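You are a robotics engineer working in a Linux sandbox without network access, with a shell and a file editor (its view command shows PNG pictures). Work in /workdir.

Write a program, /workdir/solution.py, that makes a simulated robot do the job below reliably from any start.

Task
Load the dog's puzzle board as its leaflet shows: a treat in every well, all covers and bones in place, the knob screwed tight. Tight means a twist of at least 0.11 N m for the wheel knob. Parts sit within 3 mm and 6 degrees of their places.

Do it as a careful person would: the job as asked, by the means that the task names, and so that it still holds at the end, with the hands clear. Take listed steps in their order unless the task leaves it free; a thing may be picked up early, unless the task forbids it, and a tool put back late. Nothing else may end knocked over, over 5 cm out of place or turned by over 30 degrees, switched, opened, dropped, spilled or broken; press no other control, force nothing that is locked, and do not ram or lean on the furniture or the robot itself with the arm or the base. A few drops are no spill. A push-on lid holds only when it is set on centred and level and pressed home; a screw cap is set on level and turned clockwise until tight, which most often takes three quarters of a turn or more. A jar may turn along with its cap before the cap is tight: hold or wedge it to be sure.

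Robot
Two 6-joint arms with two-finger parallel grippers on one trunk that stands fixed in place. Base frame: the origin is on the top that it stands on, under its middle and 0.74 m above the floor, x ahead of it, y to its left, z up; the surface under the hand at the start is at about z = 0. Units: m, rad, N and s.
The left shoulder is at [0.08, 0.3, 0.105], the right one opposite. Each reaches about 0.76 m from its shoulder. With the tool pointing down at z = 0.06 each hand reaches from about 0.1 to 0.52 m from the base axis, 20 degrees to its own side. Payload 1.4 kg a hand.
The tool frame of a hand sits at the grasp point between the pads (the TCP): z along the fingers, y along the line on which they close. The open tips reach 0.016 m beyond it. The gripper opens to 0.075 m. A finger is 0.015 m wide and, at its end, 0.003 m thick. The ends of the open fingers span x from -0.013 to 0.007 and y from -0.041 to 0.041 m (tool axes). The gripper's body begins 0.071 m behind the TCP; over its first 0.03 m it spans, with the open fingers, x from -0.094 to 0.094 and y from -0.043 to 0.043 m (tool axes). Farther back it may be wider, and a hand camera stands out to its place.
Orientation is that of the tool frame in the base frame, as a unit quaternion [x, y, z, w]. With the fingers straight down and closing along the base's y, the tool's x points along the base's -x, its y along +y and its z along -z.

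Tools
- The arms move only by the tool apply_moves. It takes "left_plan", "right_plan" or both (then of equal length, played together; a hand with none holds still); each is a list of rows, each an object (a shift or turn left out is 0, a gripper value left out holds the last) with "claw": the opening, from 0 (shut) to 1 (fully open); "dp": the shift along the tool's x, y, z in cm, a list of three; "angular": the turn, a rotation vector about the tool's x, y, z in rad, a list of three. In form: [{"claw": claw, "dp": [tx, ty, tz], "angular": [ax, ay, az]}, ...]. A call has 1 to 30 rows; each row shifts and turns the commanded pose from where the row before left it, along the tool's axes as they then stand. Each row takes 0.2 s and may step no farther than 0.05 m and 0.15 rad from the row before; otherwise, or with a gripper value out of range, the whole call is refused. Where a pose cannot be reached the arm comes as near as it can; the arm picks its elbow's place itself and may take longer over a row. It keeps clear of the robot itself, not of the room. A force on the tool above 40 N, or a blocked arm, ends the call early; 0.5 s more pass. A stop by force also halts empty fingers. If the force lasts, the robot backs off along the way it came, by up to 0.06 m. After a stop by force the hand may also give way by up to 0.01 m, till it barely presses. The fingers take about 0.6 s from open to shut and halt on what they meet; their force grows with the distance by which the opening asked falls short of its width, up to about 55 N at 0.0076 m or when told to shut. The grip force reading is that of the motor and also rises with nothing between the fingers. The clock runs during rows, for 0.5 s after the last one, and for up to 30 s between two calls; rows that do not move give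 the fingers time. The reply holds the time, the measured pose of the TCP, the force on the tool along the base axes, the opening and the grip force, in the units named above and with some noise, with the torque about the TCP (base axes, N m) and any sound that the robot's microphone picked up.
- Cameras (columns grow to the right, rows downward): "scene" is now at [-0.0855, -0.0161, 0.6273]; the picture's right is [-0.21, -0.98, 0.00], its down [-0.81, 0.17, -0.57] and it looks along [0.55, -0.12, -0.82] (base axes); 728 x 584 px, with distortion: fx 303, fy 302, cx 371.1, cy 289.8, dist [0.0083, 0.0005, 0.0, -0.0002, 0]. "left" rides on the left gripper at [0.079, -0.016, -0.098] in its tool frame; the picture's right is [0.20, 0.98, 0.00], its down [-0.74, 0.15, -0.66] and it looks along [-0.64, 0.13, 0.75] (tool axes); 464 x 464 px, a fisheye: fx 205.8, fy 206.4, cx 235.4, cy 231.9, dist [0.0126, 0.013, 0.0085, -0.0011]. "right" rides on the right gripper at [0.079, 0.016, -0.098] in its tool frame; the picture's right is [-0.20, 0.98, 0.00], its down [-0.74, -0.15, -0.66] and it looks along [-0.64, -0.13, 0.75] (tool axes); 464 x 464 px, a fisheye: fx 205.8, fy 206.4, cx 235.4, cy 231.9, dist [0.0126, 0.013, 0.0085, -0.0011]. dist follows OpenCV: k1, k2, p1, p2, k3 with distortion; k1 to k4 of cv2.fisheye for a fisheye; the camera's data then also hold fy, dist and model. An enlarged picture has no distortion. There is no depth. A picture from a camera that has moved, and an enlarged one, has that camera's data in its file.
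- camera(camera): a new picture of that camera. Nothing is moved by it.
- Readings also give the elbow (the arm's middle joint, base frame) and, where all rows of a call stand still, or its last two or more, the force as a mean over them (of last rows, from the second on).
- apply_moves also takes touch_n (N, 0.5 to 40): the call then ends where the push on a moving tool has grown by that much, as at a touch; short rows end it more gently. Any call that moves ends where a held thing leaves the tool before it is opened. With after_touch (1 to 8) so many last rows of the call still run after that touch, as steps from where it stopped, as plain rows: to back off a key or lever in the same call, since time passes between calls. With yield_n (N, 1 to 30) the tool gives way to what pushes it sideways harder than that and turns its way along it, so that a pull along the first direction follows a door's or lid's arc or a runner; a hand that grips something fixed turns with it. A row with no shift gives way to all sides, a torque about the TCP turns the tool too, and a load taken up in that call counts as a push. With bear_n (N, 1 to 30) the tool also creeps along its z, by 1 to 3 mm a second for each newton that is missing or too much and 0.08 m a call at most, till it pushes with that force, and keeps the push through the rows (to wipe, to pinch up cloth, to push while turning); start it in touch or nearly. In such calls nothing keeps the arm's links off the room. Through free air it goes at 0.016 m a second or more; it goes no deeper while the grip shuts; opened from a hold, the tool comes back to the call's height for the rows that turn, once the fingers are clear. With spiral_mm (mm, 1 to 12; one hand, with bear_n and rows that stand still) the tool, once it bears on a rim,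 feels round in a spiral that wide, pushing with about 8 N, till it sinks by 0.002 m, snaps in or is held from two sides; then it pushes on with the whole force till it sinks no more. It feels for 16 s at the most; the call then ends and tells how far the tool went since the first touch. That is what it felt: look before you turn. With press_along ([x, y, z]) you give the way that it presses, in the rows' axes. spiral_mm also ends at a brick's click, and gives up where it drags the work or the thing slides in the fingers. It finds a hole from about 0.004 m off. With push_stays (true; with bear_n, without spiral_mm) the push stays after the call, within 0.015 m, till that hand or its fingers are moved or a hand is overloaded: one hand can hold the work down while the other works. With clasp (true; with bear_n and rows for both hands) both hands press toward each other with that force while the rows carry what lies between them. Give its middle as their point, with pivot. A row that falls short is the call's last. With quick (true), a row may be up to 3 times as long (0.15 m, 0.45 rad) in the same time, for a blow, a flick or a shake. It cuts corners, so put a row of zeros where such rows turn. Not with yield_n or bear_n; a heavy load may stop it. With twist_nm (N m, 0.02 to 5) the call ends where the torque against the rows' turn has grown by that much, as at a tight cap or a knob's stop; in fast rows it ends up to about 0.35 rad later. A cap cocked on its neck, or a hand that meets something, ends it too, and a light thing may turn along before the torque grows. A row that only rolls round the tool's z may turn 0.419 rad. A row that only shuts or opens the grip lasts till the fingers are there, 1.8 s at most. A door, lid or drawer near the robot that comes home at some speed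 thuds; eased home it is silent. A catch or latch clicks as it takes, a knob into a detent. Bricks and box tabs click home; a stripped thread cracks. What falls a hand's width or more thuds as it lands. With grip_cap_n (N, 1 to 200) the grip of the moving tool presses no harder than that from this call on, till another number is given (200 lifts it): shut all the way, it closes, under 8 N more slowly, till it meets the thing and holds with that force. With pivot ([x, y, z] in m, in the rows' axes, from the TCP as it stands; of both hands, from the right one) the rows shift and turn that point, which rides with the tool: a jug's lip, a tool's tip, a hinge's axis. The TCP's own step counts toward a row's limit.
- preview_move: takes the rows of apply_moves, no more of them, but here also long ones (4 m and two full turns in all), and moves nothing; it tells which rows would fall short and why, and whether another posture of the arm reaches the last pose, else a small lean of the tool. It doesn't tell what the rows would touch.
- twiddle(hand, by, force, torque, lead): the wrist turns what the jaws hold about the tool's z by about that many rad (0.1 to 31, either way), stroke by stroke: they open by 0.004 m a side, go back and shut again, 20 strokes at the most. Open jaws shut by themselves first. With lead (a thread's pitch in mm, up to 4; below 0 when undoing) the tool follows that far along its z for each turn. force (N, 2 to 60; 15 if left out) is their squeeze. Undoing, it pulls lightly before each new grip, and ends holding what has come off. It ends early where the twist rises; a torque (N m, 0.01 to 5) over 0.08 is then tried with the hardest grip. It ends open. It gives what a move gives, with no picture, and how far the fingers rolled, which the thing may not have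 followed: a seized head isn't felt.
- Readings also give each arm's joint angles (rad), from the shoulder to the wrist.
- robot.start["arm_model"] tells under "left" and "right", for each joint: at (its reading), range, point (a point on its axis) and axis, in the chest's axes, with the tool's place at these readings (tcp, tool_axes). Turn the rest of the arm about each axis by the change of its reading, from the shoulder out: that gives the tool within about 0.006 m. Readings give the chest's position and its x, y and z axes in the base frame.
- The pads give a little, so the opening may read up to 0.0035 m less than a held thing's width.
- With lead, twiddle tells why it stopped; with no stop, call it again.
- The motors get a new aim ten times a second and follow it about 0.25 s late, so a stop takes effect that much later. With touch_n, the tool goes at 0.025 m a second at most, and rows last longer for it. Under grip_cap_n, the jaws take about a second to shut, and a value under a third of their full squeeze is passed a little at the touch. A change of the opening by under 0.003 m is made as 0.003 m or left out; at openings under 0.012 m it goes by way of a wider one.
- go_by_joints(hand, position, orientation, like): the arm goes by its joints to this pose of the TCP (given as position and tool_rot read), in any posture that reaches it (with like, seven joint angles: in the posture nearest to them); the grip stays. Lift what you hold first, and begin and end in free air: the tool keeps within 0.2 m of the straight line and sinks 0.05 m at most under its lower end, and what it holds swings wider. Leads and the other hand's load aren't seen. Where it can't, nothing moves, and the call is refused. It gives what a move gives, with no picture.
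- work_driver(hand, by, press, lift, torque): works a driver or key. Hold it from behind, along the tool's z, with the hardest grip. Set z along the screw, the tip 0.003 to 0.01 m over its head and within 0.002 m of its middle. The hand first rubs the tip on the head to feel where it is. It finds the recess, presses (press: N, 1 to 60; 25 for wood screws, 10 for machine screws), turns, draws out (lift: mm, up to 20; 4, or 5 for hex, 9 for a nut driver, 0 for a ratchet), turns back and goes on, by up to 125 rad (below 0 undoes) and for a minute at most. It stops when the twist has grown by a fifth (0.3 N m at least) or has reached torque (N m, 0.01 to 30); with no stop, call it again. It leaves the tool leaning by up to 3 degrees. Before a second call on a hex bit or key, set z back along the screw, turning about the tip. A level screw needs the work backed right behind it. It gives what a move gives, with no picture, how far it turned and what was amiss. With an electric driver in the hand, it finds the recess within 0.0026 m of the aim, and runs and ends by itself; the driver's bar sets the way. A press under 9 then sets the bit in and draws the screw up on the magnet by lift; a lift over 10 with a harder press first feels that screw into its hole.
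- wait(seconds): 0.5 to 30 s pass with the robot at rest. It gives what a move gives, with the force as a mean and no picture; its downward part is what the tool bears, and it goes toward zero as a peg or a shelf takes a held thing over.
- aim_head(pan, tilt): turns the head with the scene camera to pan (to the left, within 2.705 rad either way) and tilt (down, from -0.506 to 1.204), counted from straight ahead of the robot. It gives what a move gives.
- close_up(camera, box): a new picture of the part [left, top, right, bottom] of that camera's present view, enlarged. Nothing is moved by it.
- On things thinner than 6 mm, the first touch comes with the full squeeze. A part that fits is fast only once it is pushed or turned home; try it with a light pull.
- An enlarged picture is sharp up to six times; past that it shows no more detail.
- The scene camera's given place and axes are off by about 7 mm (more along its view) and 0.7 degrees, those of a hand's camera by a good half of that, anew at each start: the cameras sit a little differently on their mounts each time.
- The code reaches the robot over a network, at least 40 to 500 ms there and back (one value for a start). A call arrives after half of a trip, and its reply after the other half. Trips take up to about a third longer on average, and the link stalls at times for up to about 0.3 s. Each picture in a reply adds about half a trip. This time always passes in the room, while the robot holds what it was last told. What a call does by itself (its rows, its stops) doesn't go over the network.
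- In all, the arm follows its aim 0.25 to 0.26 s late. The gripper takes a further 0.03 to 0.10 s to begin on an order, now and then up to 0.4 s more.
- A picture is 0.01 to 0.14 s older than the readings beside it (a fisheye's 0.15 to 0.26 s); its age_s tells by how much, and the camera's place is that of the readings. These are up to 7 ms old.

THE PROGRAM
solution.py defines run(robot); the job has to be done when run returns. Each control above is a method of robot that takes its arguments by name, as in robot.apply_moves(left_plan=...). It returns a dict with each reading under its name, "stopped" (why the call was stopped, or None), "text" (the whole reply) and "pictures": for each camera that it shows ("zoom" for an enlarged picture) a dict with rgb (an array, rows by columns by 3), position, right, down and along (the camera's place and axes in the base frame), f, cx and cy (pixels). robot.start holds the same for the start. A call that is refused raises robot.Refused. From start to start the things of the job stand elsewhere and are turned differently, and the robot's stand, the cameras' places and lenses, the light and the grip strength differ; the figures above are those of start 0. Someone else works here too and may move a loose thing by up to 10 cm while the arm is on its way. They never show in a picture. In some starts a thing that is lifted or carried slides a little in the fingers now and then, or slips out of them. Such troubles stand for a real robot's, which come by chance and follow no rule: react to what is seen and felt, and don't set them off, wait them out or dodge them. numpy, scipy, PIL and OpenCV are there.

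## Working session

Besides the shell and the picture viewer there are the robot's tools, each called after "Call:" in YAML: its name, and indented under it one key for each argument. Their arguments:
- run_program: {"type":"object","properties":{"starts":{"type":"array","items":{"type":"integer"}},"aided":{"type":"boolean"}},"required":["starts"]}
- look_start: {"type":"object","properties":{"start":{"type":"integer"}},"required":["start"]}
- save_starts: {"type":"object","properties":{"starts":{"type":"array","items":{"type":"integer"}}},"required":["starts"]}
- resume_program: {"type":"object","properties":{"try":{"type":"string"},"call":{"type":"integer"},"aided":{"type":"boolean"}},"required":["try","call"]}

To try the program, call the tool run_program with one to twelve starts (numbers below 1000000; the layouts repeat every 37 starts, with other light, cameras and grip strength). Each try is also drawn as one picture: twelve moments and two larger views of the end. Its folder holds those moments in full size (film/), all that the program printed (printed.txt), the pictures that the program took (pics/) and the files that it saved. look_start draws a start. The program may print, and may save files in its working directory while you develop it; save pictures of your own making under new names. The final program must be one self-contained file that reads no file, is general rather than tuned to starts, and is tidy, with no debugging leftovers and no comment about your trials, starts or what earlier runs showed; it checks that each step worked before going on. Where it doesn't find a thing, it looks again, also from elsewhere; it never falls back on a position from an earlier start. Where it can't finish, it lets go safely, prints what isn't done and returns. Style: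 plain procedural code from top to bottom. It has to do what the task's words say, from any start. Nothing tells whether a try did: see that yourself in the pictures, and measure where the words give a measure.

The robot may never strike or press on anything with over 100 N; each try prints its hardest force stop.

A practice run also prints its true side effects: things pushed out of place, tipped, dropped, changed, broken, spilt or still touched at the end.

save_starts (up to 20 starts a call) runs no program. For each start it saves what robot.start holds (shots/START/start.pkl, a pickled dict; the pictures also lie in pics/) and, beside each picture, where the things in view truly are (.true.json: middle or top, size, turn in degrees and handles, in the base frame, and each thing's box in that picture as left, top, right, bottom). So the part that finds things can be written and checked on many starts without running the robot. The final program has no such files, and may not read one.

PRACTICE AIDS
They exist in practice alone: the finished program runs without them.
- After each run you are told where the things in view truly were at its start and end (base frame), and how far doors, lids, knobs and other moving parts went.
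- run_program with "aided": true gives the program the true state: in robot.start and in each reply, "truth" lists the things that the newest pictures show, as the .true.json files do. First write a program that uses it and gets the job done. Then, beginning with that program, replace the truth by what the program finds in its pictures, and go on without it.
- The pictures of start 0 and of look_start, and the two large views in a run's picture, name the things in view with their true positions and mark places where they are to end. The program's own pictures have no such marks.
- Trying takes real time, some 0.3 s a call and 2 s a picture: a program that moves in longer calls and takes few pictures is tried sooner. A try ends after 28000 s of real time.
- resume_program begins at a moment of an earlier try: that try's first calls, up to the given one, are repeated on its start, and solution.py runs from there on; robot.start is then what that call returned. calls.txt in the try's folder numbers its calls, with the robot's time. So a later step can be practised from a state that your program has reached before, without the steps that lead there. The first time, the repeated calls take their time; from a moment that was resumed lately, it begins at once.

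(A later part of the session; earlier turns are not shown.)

View /workdir/runs/002_start0/pics/001_zoom.png

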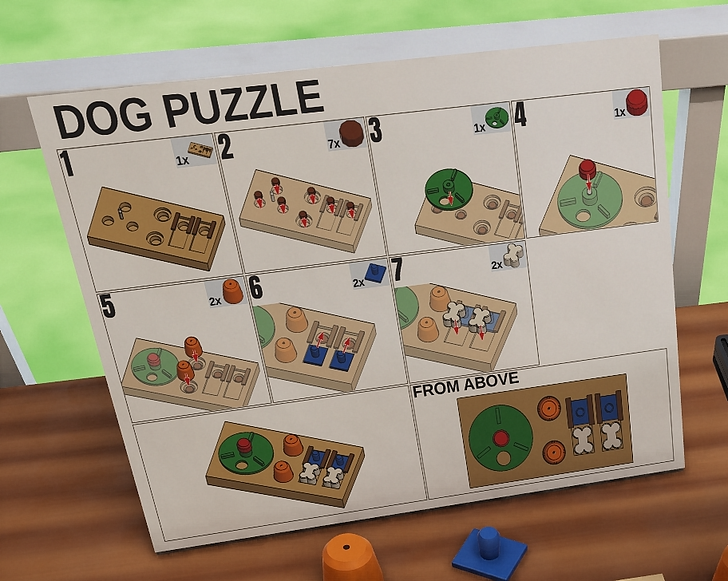

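View /workdir/runs/002_start0/pics/002_zoom.png

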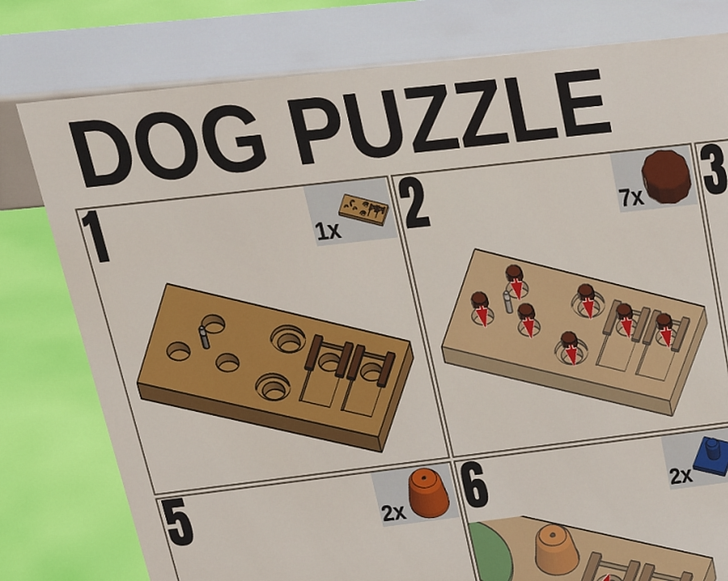

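View /workdir/runs/002_start0/pics/003_zoom.png

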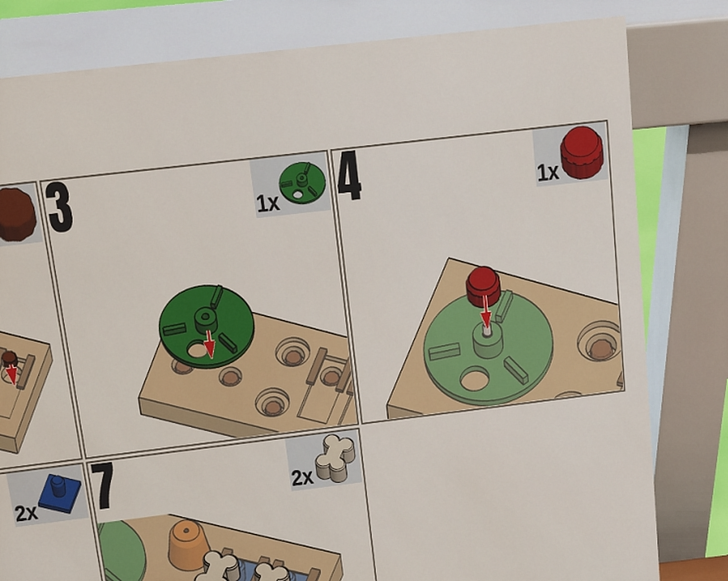

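View /workdir/runs/002_start0/pics/004_zoom.png

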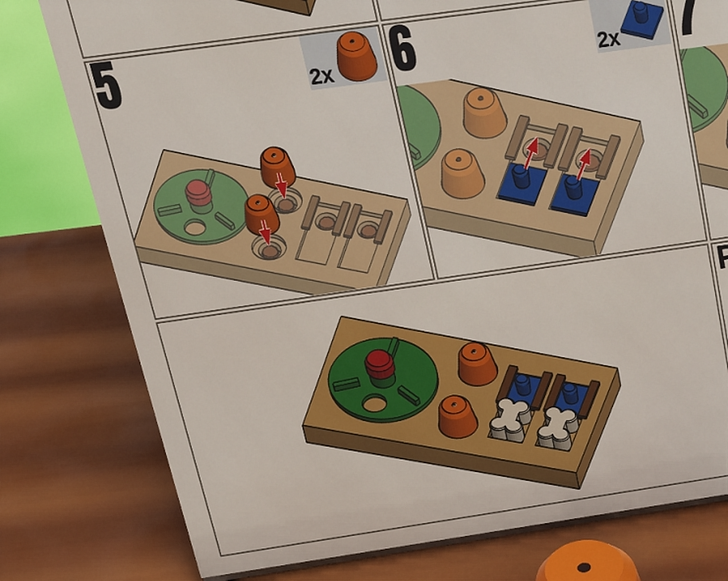

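View /workdir/runs/002_start0/pics/005_zoom.png

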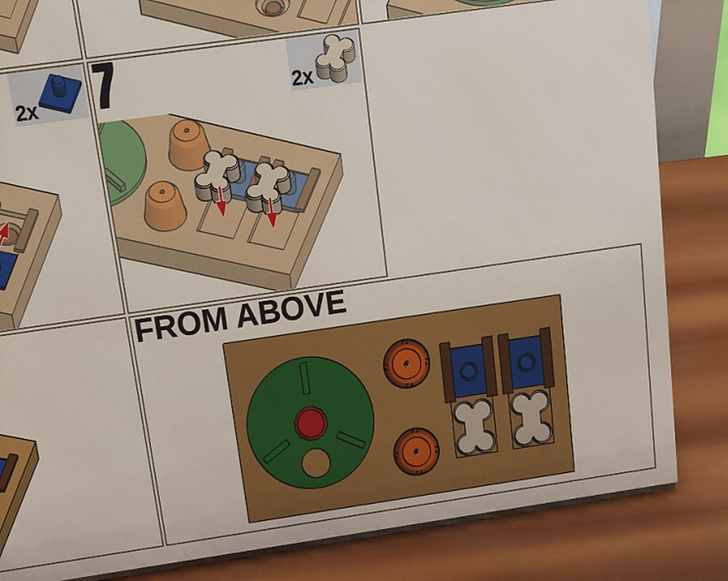

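View /workdir/runs/002_start0/pics/006_zoom.png

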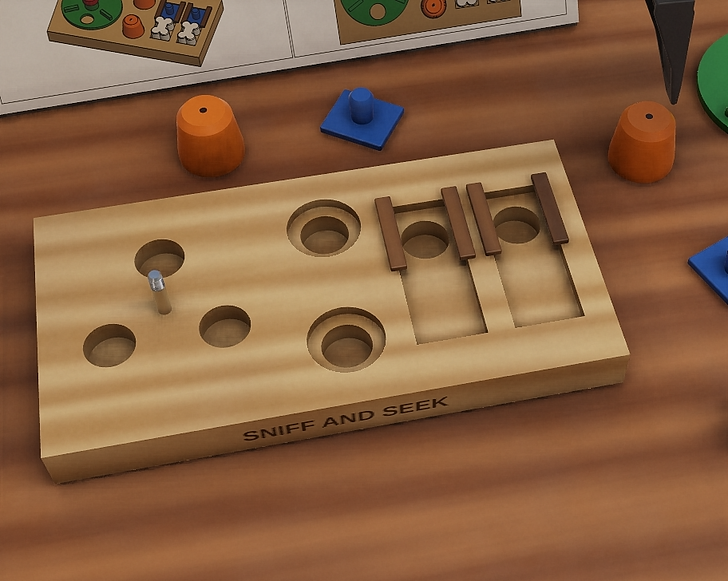

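View /workdir/runs/002_start0/pics/007_zoom.png

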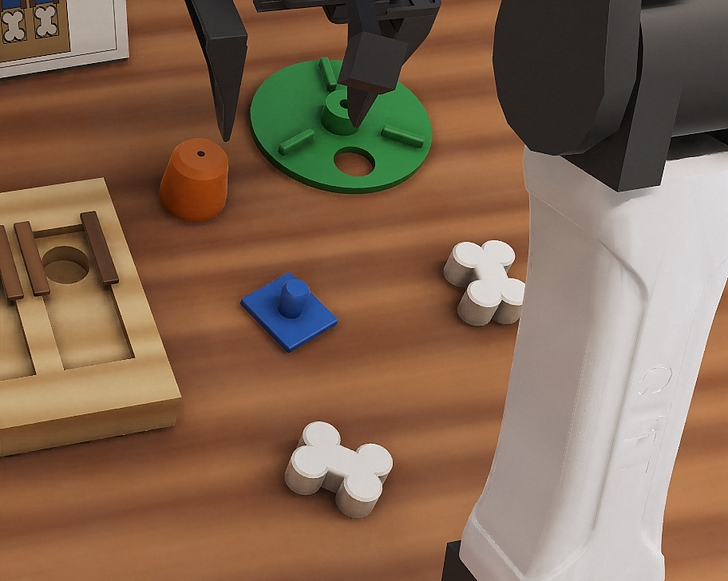

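View /workdir/runs/002_start0/film.png

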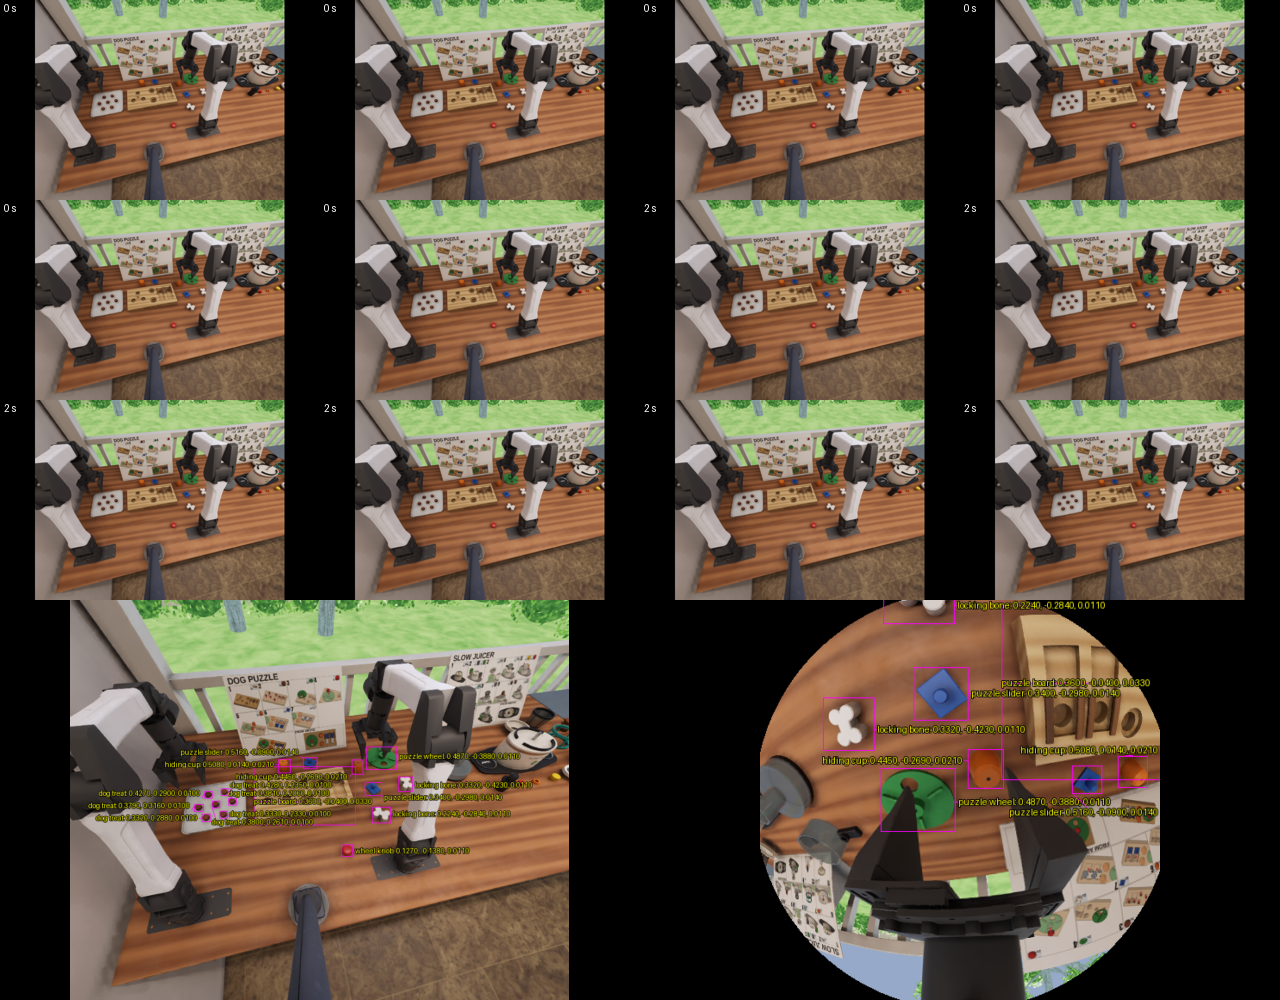

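```bash
cd /workdir; cat > tools_layout.py <<'E'
import json,pickle,numpy as np
from PIL import Image
for s in range(20):
    t={}
    for c in ['scene','left','right']:
        for th in json.load(open(f'shots/{s}/pics/000_{c}.true.json'))['things']:
            t[(th['name'],tuple(th['centre']))]=th
    st=pickle.load(open(f'shots/{s}/start.pkl','rb'))
    print('start',s, st['left_position'],st['right_position'],st['head pan, tilt'],st['chest position'])
    tr=[k[1] for k in t if k[0]=='dog treat']
    print('   treats',len(tr),np.mean(tr,0).round(3))
    for k,v in t.items():
        if k[0]!='dog treat': print('   ',k[0],v['centre'],v['size'],v['yaw'],v['tilt'])
ims=[Image.open(f'shots/{s}/pics/000_scene.png') for s in range(20)]
for k in range(0,20,4):
    W=Image.new('RGB',(728*2,584*2))
    for i in range(4): W.paste(ims[k+i],((i%2)*728,(i//2)*584))
    W.save(f'/tmp/m{k}.png')
E
python3 tools_layout.py; tail -c 3500 runs/002_start0/printed.txt | head -c 100; python3 -c "
import pickle
s=pickle.load(open('shots/0/start.pkl','rb'));print(s['arm_model']); print(s.keys())"
```

```text
start 0 [0.398, 0.2969, 0.1149] [0.3961, -0.2964, 0.1222] [-0.213, 0.969] [-0.0, -0.0, 0.105]
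   treats 7 [0.38  0.261 0.01 ]
    puzzle board [0.36, -0.04, 0.033] [0.33, 0.17, 0.067] -90.0 0
    puzzle wheel [0.487, -0.388, 0.011] [0.124, 0.124, 0.022] -97.0 0
    hiding cup [0.445, -0.269, 0.021] [0.044, 0.044, 0.041] 136.0 0
    hiding cup [0.508, 0.014, 0.021] [0.044, 0.044, 0.041] -22.0 0
    puzzle slider [0.34, -0.298, 0.014] [0.04, 0.046, 0.027] 112.0 0
    locking bone [0.224, -0.284, 0.011] [0.039, 0.051, 0.022] -40.0 0
    puzzle slider [0.516, -0.09, 0.014] [0.04, 0.046, 0.027] -35.0 0
    locking bone [0.332, -0.423, 0.011] [0.039, 0.051, 0.022] 83.0 0
    wheel knob [0.127, -0.138, 0.011] [0.032, 0.032, 0.021] -36.0 0
start 1 [0.398, 0.2972, 0.1137] [0.398, -0.2973, 0.1206] [-0.192, 1.147] [-0.0001, 0.0, 0.1051]
   treats 7 [0.308 0.25  0.01 ]
    puzzle board [0.322, -0.038, 0.033] [0.33, 0.17, 0.067] -90.0 0
    puzzle wheel [0.475, -0.416, 0.011] [0.124, 0.124, 0.022] 99.0 0
    hiding cup [0.458, 0.187, 0.021] [0.044, 0.044, 0.041] 163.0 0
    hiding cup [0.187, 0.082, 0.021] [0.044, 0.044, 0.041] -124.0 0
    puzzle slider [0.153, -0.044, 0.014] [0.04, 0.046, 0.027] -144.0 0
    locking bone [0.14, -0.181, 0.011] [0.039, 0.051, 0.022] 108.0 0
    puzzle slider [0.469, -0.014, 0.014] [0.04, 0.046, 0.027] 45.0 0
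    locking bone [0.233, -0.28, 0.011] [0.039, 0.051, 0.022] 129.0 0
    wheel knob [0.478, -0.228, 0.011] [0.032, 0.032, 0.021] -73.0 0
start 2 [0.3972, 0.2968, 0.1059] [0.3971, -0.2972, 0.1218] [-0.03, 1.084] [0.0, 0.0, 0.1049]
   treats 7 [0.431 0.345 0.01 ]
    puzzle board [0.282, 0.036, 0.033] [0.33, 0.17, 0.067] 72.0 0
    puzzle wheel [0.495, -0.215, 0.011] [0.124, 0.124, 0.022] -90.0 0
    hiding cup [0.501, 0.054, 0.021] [0.044, 0.044, 0.041] 104.0 0
    hiding cup [0.29, -0.199, 0.021] [0.044, 0.044, 0.041] 143.0 0
    puzzle slider [0.084, -0.108, 0.014] [0.04, 0.046, 0.027] 51.0 0
    locking bone [0.359, -0.289, 0.011] [0.039, 0.051, 0.022] -36.0 0
    puzzle slider [0.181, -0.267, 0.014] [0.04, 0.046, 0.027] -127.0 0
    locking bone [0.506, -0.345, 0.011] [0.039, 0.051, 0.022] -49.0 0
    wheel knob [0.503, -0.075, 0.011] [0.032, 0.032, 0.021] 70.0 0
start 3 [0.3978, 0.2967, 0.114] [0.3978, -0.2972, 0.1212] [-0.19, 0.874] [0.0001, -0.0, 0.1049]
   treats 7 [0.366 0.294 0.01 ]
    puzzle board [0.275, -0.045, 0.033] [0.33, 0.17, 0.067] 0.0 0
    puzzle wheel [0.489, -0.422, 0.011] [0.124, 0.124, 0.022] 82.0 0
    hiding cup [0.531, 0.295, 0.021] [0.044, 0.044, 0.041] 108.0 0
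    hiding cup [0.286, 0.128, 0.021] [0.044, 0.044, 0.041] 179.0 0
    puzzle slider [0.251, -0.481, 0.014] [0.04, 0.046, 0.027] -146.0 0
    locking bone [0.291, -0.399, 0.011] [0.039, 0.051, 0.022] -180.0 0
    puzzle slider [0.285, -0.28, 0.014] [0.04, 0.046, 0.027] -94.0 0
    locking bone [0.195, -0.375, 0.011] [0.039, 0.051, 0.022] 171.0 0
    wheel knob [0.267, -0.197, 0.011] [0.032, 0.032, 0.021] 4.0 0
start 4 [0.1871, 0.6277, 0.1132] [0.3981, -0.297, 0.1205] [0.305, 1.051] [0.0, -0.0, 0.105]
   treats 7 [0.362 0.585 0.01 ]
    puzzle board [0.362, 0.274, 0.033] [0.33, 0.17, 0.067] -92.0 0
    puzzle wheel [0.379, -0.004, 0.011] [0.124, 0.124, 0.022] 106.0 0
    hiding cup [0.508, 0.417, 0.021] [0.044, 0.044, 0.041] -105.0 0
    hiding cup [0.523, 0.192, 0.021] [0.044, 0.044, 0.041] 167.0 0
    puzzle slider [0.17, 0.199, 0.014] [0.04, 0.046, 0.027] 65.0 0
    locking bone [0.206, -0.065, 0.011] [0.039, 0.051, 0.022] -80.0 0
    puzzle slider [0.121, -0.084, 0.014] [0.04, 0.046, 0.027] 135.0 0
    locking bone [0.123, 0.093, 0.011] [0.039, 0.051, 0.022] 176.0 0
    wheel knob [0.487, 0.116, 0.011] [0.032, 0.032, 0.021] 80.0 0
start 5 [0.3968, 0.297, 0.1127] [0.3983, -0.2968, 0.1192] [-0.105, 0.97] [-0.0, 0.0, 0.1049]
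   treats 7 [0.283 0.267 0.01 ]
    puzzle board [0.338, -0.055, 0.033] [0.33, 0.17, 0.067] -94.0 0
    puzzle wheel [0.601, -0.372, 0.011] [0.124, 0.124, 0.022] 58.0 0
    hiding cup [0.483, 0.203, 0.021] [0.044, 0.044, 0.041] 57.0 0
    hiding cup [0.491, -0.12, 0.021] [0.044, 0.044, 0.041] -17.0 0
    puzzle slider [0.144, -0.146, 0.014] [0.04, 0.046, 0.027] -2.0 0
    locking bone [0.375, -0.386, 0.011] [0.039, 0.051, 0.022] -83.0 0
    puzzle slider [0.427, -0.3, 0.014] [0.04, 0.046, 0.027] -156.0 0
    locking bone [0.232, -0.385, 0.011] [0.039, 0.051, 0.022] -7.0 0
    wheel knob [0.48, -0.388, 0.011] [0.032, 0.032, 0.021] 81.0 0
start 6 [0.3967, 0.2968, 0.1131] [0.3982, -0.2971, 0.1196] [-0.187, 0.869] [0.0, 0.0, 0.1048]
   treats 7 [0.467 0.282 0.01 ]
    puzzle board [0.288, -0.076, 0.033] [0.33, 0.17, 0.067] 21.0 0
    puzzle wheel [0.448, -0.413, 0.011] [0.124, 0.124, 0.022] 15.0 0
    hiding cup [0.164, 0.208, 0.021] [0.044, 0.044, 0.041] -73.0 0
    hiding cup [0.511, -0.092, 0.021] [0.044, 0.044, 0.041] 83.0 0
    puzzle slider [0.309, -0.349, 0.014] [0.04, 0.046, 0.027] -149.0 0
    locking bone [0.327, -0.518, 0.011] [0.039, 0.051, 0.022] 89.0 0
    puzzle slider [0.201, -0.395, 0.014] [0.04, 0.046, 0.027] 152.0 0
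    locking bone [0.278, -0.267, 0.011] [0.039, 0.051, 0.022] -3.0 0
    wheel knob [0.497, -0.258, 0.011] [0.032, 0.032, 0.021] -169.0 0
start 7 [0.398, 0.2971, 0.1055] [0.3982, -0.2971, 0.1204] [-0.183, 0.874] [-0.0001, 0.0001, 0.105]
   treats 7 [0.377 0.214 0.01 ]
    puzzle board [0.36, -0.09, 0.033] [0.33, 0.17, 0.067] -90.0 0
    puzzle wheel [0.617, -0.444, 0.011] [0.124, 0.124, 0.022] 33.0 0
    hiding cup [0.5, -0.093, 0.021] [0.044, 0.044, 0.041] -175.0 0
    hiding cup [0.191, -0.021, 0.021] [0.044, 0.044, 0.041] 45.0 0
    puzzle slider [0.453, -0.389, 0.014] [0.04, 0.046, 0.027] -18.0 0
    locking bone [0.333, -0.561, 0.011] [0.039, 0.051, 0.022] 144.0 0
    puzzle slider [0.19, -0.327, 0.014] [0.04, 0.046, 0.027] 77.0 0
    locking bone [0.16, -0.254, 0.011] [0.039, 0.051, 0.022] -16.0 0
    wheel knob [0.478, -0.218, 0.011] [0.032, 0.032, 0.021] 1.0 0
start 8 [0.3984, 0.2966, 0.1097] [0.3966, -0.2971, 0.1238] [-0.11, 0.984] [-0.0, -0.0, 0.1049]
   treats 7 [0.331 0.269 0.01 ]
    puzzle board [0.31, -0.033, 0.033] [0.33, 0.17, 0.067] -86.0 0
    puzzle wheel [0.486, -0.29, 0.011] [0.124, 0.124, 0.022] -177.0 0
    hiding cup [0.467, 0.05, 0.021] [0.044, 0.044, 0.041] 118.0 0
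    hiding cup [0.449, -0.044, 0.021] [0.044, 0.044, 0.041] 85.0 0
    puzzle slider [0.361, -0.373, 0.014] [0.04, 0.046, 0.027] -85.0 0
    locking bone [0.349, -0.302, 0.011] [0.039, 0.051, 0.022] -140.0 0
    puzzle slider [0.291, -0.488, 0.014] [0.04, 0.046, 0.027] -124.0 0
    locking bone [0.244, -0.362, 0.011] [0.039, 0.051, 0.022] 56.0 0
    wheel knob [0.528, -0.044, 0.011] [0.032, 0.032, 0.021] 83.0 0
start 9 [0.398, 0.2971, 0.1032] [0.3987, -0.2974, 0.1198] [-0.253, 1.136] [0.0001, -0.0001, 0.1048]
   treats 7 [0.37  0.209 0.01 ]
    puzzle board [0.314, -0.098, 0.033] [0.33, 0.17, 0.067] -91.0 0
    puzzle wheel [0.463, -0.403, 0.011] [0.124, 0.124, 0.022] -69.0 0
    hiding cup [0.544, 0.228, 0.021] [0.044, 0.044, 0.041] -87.0 0
    hiding cup [0.088, -0.002, 0.021] [0.044, 0.044, 0.041] 108.0 0
    puzzle slider [0.148, -0.087, 0.014] [0.04, 0.046, 0.027] -70.0 0
    locking bone [0.296, -0.56, 0.011] [0.039, 0.051, 0.022] 78.0 0
    puzzle slider [0.239, -0.385, 0.014] [0.04, 0.046, 0.027] -170.0 0
    locking bone [0.234, -0.469, 0.011] [0.039, 0.051, 0.022] 49.0 0
    wheel knob [0.448, -0.039, 0.011] [0.032, 0.032, 0.021] -40.0 0
start 10 [0.3961, 0.2973, 0.117] [0.397, -0.2974, 0.1244] [-0.035, 0.974] [0.0, -0.0001, 0.1051]
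   treats 7 [0.299 0.328 0.01 ]
    puzzle board [0.36, 0.01, 0.033] [0.33, 0.17, 0.067] -90.0 0
    puzzle wheel [0.578, -0.328, 0.011] [0.124, 0.124, 0.022] -94.0 0
    hiding cup [0.523, -0.088, 0.021] [0.044, 0.044, 0.041] 85.0 0
    hiding cup [0.516, 0.339, 0.021] [0.044, 0.044, 0.041] 169.0 0
    puzzle slider [0.314, -0.334, 0.014] [0.04, 0.046, 0.027] -62.0 0
    locking bone [0.44, -0.224, 0.011] [0.039, 0.051, 0.022] -176.0 0
    puzzle slider [0.179, -0.146, 0.014] [0.04, 0.046, 0.027] 60.0 0
    locking bone [0.412, -0.429, 0.011] [0.039, 0.051, 0.022] -35.0 0
    wheel knob [0.234, -0.302, 0.011] [0.032, 0.032, 0.021] 86.0 0
start 11 [0.398, 0.2969, 0.1135] [0.398, -0.2975, 0.1202] [-0.072, 0.925] [-0.0, 0.0001, 0.1049]
   treats 7 [0.478 0.24  0.01 ]
    puzzle board [0.344, -0.072, 0.033] [0.33, 0.17, 0.067] -89.0 0
    puzzle wheel [0.587, -0.388, 0.011] [0.124, 0.124, 0.022] -174.0 0
    hiding cup [0.487, -0.042, 0.021] [0.044, 0.044, 0.041] 104.0 0
    hiding cup [0.497, -0.2, 0.021] [0.044, 0.044, 0.041] -27.0 0
    puzzle slider [0.202, -0.22, 0.014] [0.04, 0.046, 0.027] 75.0 0
    locking bone [0.352, -0.31, 0.011] [0.039, 0.051, 0.022] -71.0 0
    puzzle slider [0.259, -0.401, 0.014] [0.04, 0.046, 0.027] -86.0 0
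    locking bone [0.438, -0.371, 0.011] [0.039, 0.051, 0.022] 177.0 0
    wheel knob [0.334, -0.445, 0.011] [0.032, 0.032, 0.021] -160.0 0
start 12 [0.3973, 0.2968, 0.1142] [0.3972, -0.2969, 0.1215] [0.037, 0.993] [-0.0, 0.0, 0.105]
   treats 7 [0.402 0.388 0.01 ]
    puzzle board [0.33, 0.062, 0.033] [0.33, 0.17, 0.067] -91.0 0
    puzzle wheel [0.511, -0.293, 0.011] [0.124, 0.124, 0.022] 109.0 0
    hiding cup [0.52, 0.205, 0.021] [0.044, 0.044, 0.041] 23.0 0
    hiding cup [0.518, 0.02, 0.021] [0.044, 0.044, 0.041] -150.0 0
    puzzle slider [0.171, -0.007, 0.014] [0.04, 0.046, 0.027] 135.0 0
    locking bone [0.207, -0.209, 0.011] [0.039, 0.051, 0.022] 56.0 0
    puzzle slider [0.294, -0.336, 0.014] [0.04, 0.046, 0.027] 92.0 0
    locking bone [0.33, -0.251, 0.011] [0.039, 0.051, 0.022] -121.0 0
    wheel knob [0.544, -0.13, 0.011] [0.032, 0.032, 0.021] -13.0 0
start 13 [0.3973, 0.297, 0.1053] [0.3981, -0.2967, 0.119] [-0.017, 0.958] [-0.0, 0.0, 0.1051]
   treats 7 [0.439 0.383 0.01 ]
    puzzle board [0.195, -0.016, 0.033] [0.33, 0.17, 0.067] 104.0 0
    puzzle wheel [0.511, -0.317, 0.011] [0.124, 0.124, 0.022] -66.0 0
    hiding cup [0.464, 0.172, 0.021] [0.044, 0.044, 0.041] -74.0 0
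    hiding cup [0.245, 0.231, 0.021] [0.044, 0.044, 0.041] 11.0 0
    puzzle slider [0.424, 0.076, 0.014] [0.04, 0.046, 0.027] 102.0 0
    locking bone [0.241, -0.245, 0.011] [0.039, 0.051, 0.022] -72.0 0
    puzzle slider [0.401, -0.122, 0.014] [0.04, 0.046, 0.027] -125.0 0
    locking bone [0.513, 0.082, 0.011] [0.039, 0.051, 0.022] 124.0 0
    wheel knob [0.368, 0.006, 0.011] [0.032, 0.032, 0.021] 49.0 0
start 14 [0.3979, 0.2972, 0.1241] [0.3991, -0.297, 0.1275] [0.471, 1.0] [0.0001, -0.0001, 0.1053]
   treats 7 [0.318 0.605 0.01 ]
    puzzle board [0.363, 0.251, 0.033] [0.33, 0.17, 0.067] -91.0 0
    puzzle wheel [0.532, -0.042, 0.011] [0.124, 0.124, 0.022] -10.0 0
    hiding cup [0.515, 0.192, 0.021] [0.044, 0.044, 0.041] 173.0 0
    hiding cup [0.196, 0.285, 0.021] [0.044, 0.044, 0.041] -175.0 0
    puzzle slider [0.384, -0.167, 0.014] [0.04, 0.046, 0.027] 136.0 0
    locking bone [0.333, -0.032, 0.011] [0.039, 0.051, 0.022] -32.0 0
    puzzle slider [0.223, 0.064, 0.014] [0.04, 0.046, 0.027] 154.0 0
    locking bone [0.102, -0.028, 0.011] [0.039, 0.051, 0.022] 55.0 0
    wheel knob [0.498, 0.08, 0.011] [0.032, 0.032, 0.021] -91.0 0
start 15 [0.1775, 0.5343, 0.1129] [0.3978, -0.297, 0.1204] [0.106, 1.117] [-0.0002, 0.0001, 0.105]
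   treats 7 [0.386 0.48  0.01 ]
    puzzle board [0.36, 0.16, 0.033] [0.33, 0.17, 0.067] -90.0 0
    puzzle wheel [0.146, -0.127, 0.011] [0.124, 0.124, 0.022] 83.0 0
    hiding cup [0.496, 0.259, 0.021] [0.044, 0.044, 0.041] 110.0 0
    hiding cup [0.54, 0.113, 0.021] [0.044, 0.044, 0.041] 4.0 0
    puzzle slider [0.102, 0.131, 0.014] [0.04, 0.046, 0.027] 21.0 0
    locking bone [0.507, -0.008, 0.011] [0.039, 0.051, 0.022] 157.0 0
    puzzle slider [0.433, -0.153, 0.014] [0.04, 0.046, 0.027] 150.0 0
    locking bone [0.167, 0.076, 0.011] [0.039, 0.051, 0.022] 0.0 0
    wheel knob [0.506, -0.178, 0.011] [0.032, 0.032, 0.021] 165.0 0
start 16 [0.3967, 0.2972, 0.1143] [0.3976, -0.2971, 0.1209] [0.127, 1.002] [0.0001, -0.0001, 0.1048]
   treats 7 [0.278 0.396 0.01 ]
    puzzle board [0.241, 0.068, 0.033] [0.33, 0.17, 0.067] -91.0 0
    puzzle wheel [0.6, -0.248, 0.011] [0.124, 0.124, 0.022] 40.0 0
    hiding cup [0.528, -0.036, 0.021] [0.044, 0.044, 0.041] -175.0 0
    hiding cup [0.43, 0.237, 0.021] [0.044, 0.044, 0.041] -167.0 0
    puzzle slider [0.258, -0.195, 0.014] [0.04, 0.046, 0.027] 109.0 0
    locking bone [0.188, -0.162, 0.011] [0.039, 0.051, 0.022] -17.0 0
    puzzle slider [0.313, -0.266, 0.014] [0.04, 0.046, 0.027] -63.0 0
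    locking bone [0.381, -0.175, 0.011] [0.039, 0.051, 0.022] 75.0 0
    wheel knob [0.387, -0.039, 0.011] [0.032, 0.032, 0.021] 103.0 0
start 17 [0.3975, 0.2965, 0.1152] [0.396, -0.2971, 0.1224] [-0.168, 0.983] [-0.0001, 0.0002, 0.1053]
   treats 7 [0.431 0.266 0.01 ]
    puzzle board [0.339, -0.055, 0.033] [0.33, 0.17, 0.067] 89.0 0
    puzzle wheel [0.454, -0.314, 0.011] [0.124, 0.124, 0.022] -86.0 0
    hiding cup [0.198, 0.121, 0.021] [0.044, 0.044, 0.041] -90.0 0
    hiding cup [0.499, -0.178, 0.021] [0.044, 0.044, 0.041] 9.0 0
    puzzle slider [0.4, -0.481, 0.014] [0.04, 0.046, 0.027] 135.0 0
    locking bone [0.158, -0.195, 0.011] [0.039, 0.051, 0.022] 64.0 0
    puzzle slider [0.22, -0.31, 0.014] [0.04, 0.046, 0.027] 62.0 0
    locking bone [0.253, -0.419, 0.011] [0.039, 0.051, 0.022] -153.0 0
    wheel knob [0.328, -0.403, 0.011] [0.032, 0.032, 0.021] -5.0 0
start 18 [0.3979, 0.2974, 0.1156] [0.3966, -0.2976, 0.1226] [-0.073, 1.063] [-0.0, -0.0001, 0.1049]
   treats 7 [0.345 0.328 0.01 ]
    puzzle board [0.31, 0.01, 0.033] [0.33, 0.17, 0.067] -90.0 0
    puzzle wheel [0.352, -0.288, 0.011] [0.124, 0.124, 0.022] 0.0 0
    hiding cup [0.089, 0.058, 0.021] [0.044, 0.044, 0.041] -16.0 0
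    hiding cup [0.116, -0.016, 0.021] [0.044, 0.044, 0.041] 85.0 0
    puzzle slider [0.468, 0.058, 0.014] [0.04, 0.046, 0.027] -130.0 0
    locking bone [0.446, -0.174, 0.011] [0.039, 0.051, 0.022] -91.0 0
    locking bone [0.22, -0.252, 0.011] [0.039, 0.051, 0.022] -178.0 0
    wheel knob [0.113, -0.103, 0.011] [0.032, 0.032, 0.021] 77.0 0
    treat tray [0.345, 0.328, 0.005] [0.2, 0.19, 0.01] -88.0 0
start 19 [0.3975, 0.297, 0.1106] [0.398, -0.297, 0.1185] [-0.122, 1.026] [-0.0, -0.0, 0.1051]
   treats 7 [0.41 0.24 0.01]
    puzzle board [0.215, -0.071, 0.033] [0.33, 0.17, 0.067] -82.0 0
    puzzle wheel [0.483, -0.429, 0.011] [0.124, 0.124, 0.022] -60.0 0
    hiding cup [0.199, 0.195, 0.021] [0.044, 0.044, 0.041] -14.0 0
    hiding cup [0.594, 0.305, 0.021] [0.044, 0.044, 0.041] 40.0 0
    puzzle slider [0.411, -0.117, 0.014] [0.04, 0.046, 0.027] 149.0 0
    locking bone [0.382, -0.238, 0.011] [0.039, 0.051, 0.022] 154.0 0
    puzzle slider [0.345, -0.368, 0.014] [0.04, 0.046, 0.027] 64.0 0
    locking bone [0.235, -0.387, 0.011] [0.039, 0.051, 0.022] 34.0 0
    wheel knob [0.503, -0.226, 0.011] [0.032, 0.032, 0.021] -170.0 0
0099], 'tool_axes': [[-0.9999, -0.0002, 0.0172], [-0.0003, 1.0, -0.0044], [-0.0172, -0.0044, -0.9998{'left': {'at': [0.00611, 0.44698, 0.0, 1.31895, 1.39277, 1.56626, 0.00646], 'range': [[-2.58309, 3.01942], [-1.53589, 2.05949], [0.0, 0.0], [0.03491, 3.05433], [-1.53589, 1.53589], [0.03491, 3.10669], [-2.05949, 2.05949]], 'point': [[0.06, 0.3, -0.0409], [0.08, 0.2999, 0.0], [0.08, 0.2999, 0.0], [0.1941, 0.2991, 0.2381], [0.4461, 0.2976, 0.2494], [0.4843, 0.2974, 0.1748], [0.4442, 0.2975, 0.1401]], 'axis': [[0.0, 0.0, -1.0], [0.0062, 1.0, 0.0], [0.0, 0.0, 0.0], [0.0062, 1.0, 0.0], [0.0062, 1.0, 0.0], [0.9998, -0.0062, -0.0171], [0.0172, 0.0044, 0.9998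]], 'slides': [False, False, False, False, False, False, False], 'tcp': [0.398, 0.2969, 0.0099], 'tool_axes': [[-0.9999, -0.0002, 0.0172], [-0.0003, 1.0, -0.0044], [-0.0172, -0.0044, -0.9998]]}, 'right': {'at': [0.00681, 0.46007, 0.0, 1.27444, 1.44356, 1.56626, 0.00524], 'range': [[-2.58309, 3.01942], [-1.53589, 2.05949], [0.0, 0.0], [0.03491, 3.05433], [-1.53589, 1.53589], [0.03491, 3.10669], [-2.05949, 2.05949]], 'point': [[0.06, -0.3, -0.0409], [0.08, -0.2998, 0.0], [0.08, -0.2998, 0.0], [0.1972, -0.299, 0.2366], [0.4487, -0.2973, 0.2558], [0.4855, -0.2971, 0.1804], [0.4447, -0.2972, 0.1466]], 'axis': [[0.0, 0.0, 1.0], [-0.0068, 1.0, 0.0], [0.0, 0.0, 0.0], [-0.0068, 1.0, 0.0], [-0.0068, 1.0, 0.0], [-0.9993, -0.0068, 0.0365], [-0.0365, 0.0043, -0.9993]], 'slides': [False, False, False, False, False, False, False], 'tcp': [0.396, -0.2967, 0.0173], 'tool_axes': [[-0.9993, -0.0016, 0.0365], [-0.0015, 1.0, 0.0043], [-0.0365, 0.0043, -0.9993]]}}
dict_keys(['stopped', 'text', 'time_s', 'left_position', 'left_tool_rot', 'left_contact_force', 'left_moment', 'left_grip_width', 'left_gripper_force', 'left_joint angles', 'left_elbow', 'right_position', 'right_tool_rot', 'right_contact_force', 'right_moment', 'right_grip_width', 'right_gripper_force', 'right_joint angles', 'right_elbow', 'chest position', 'chest axes', 'head pan, tilt', 'pictures', 'arm_model'])
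```

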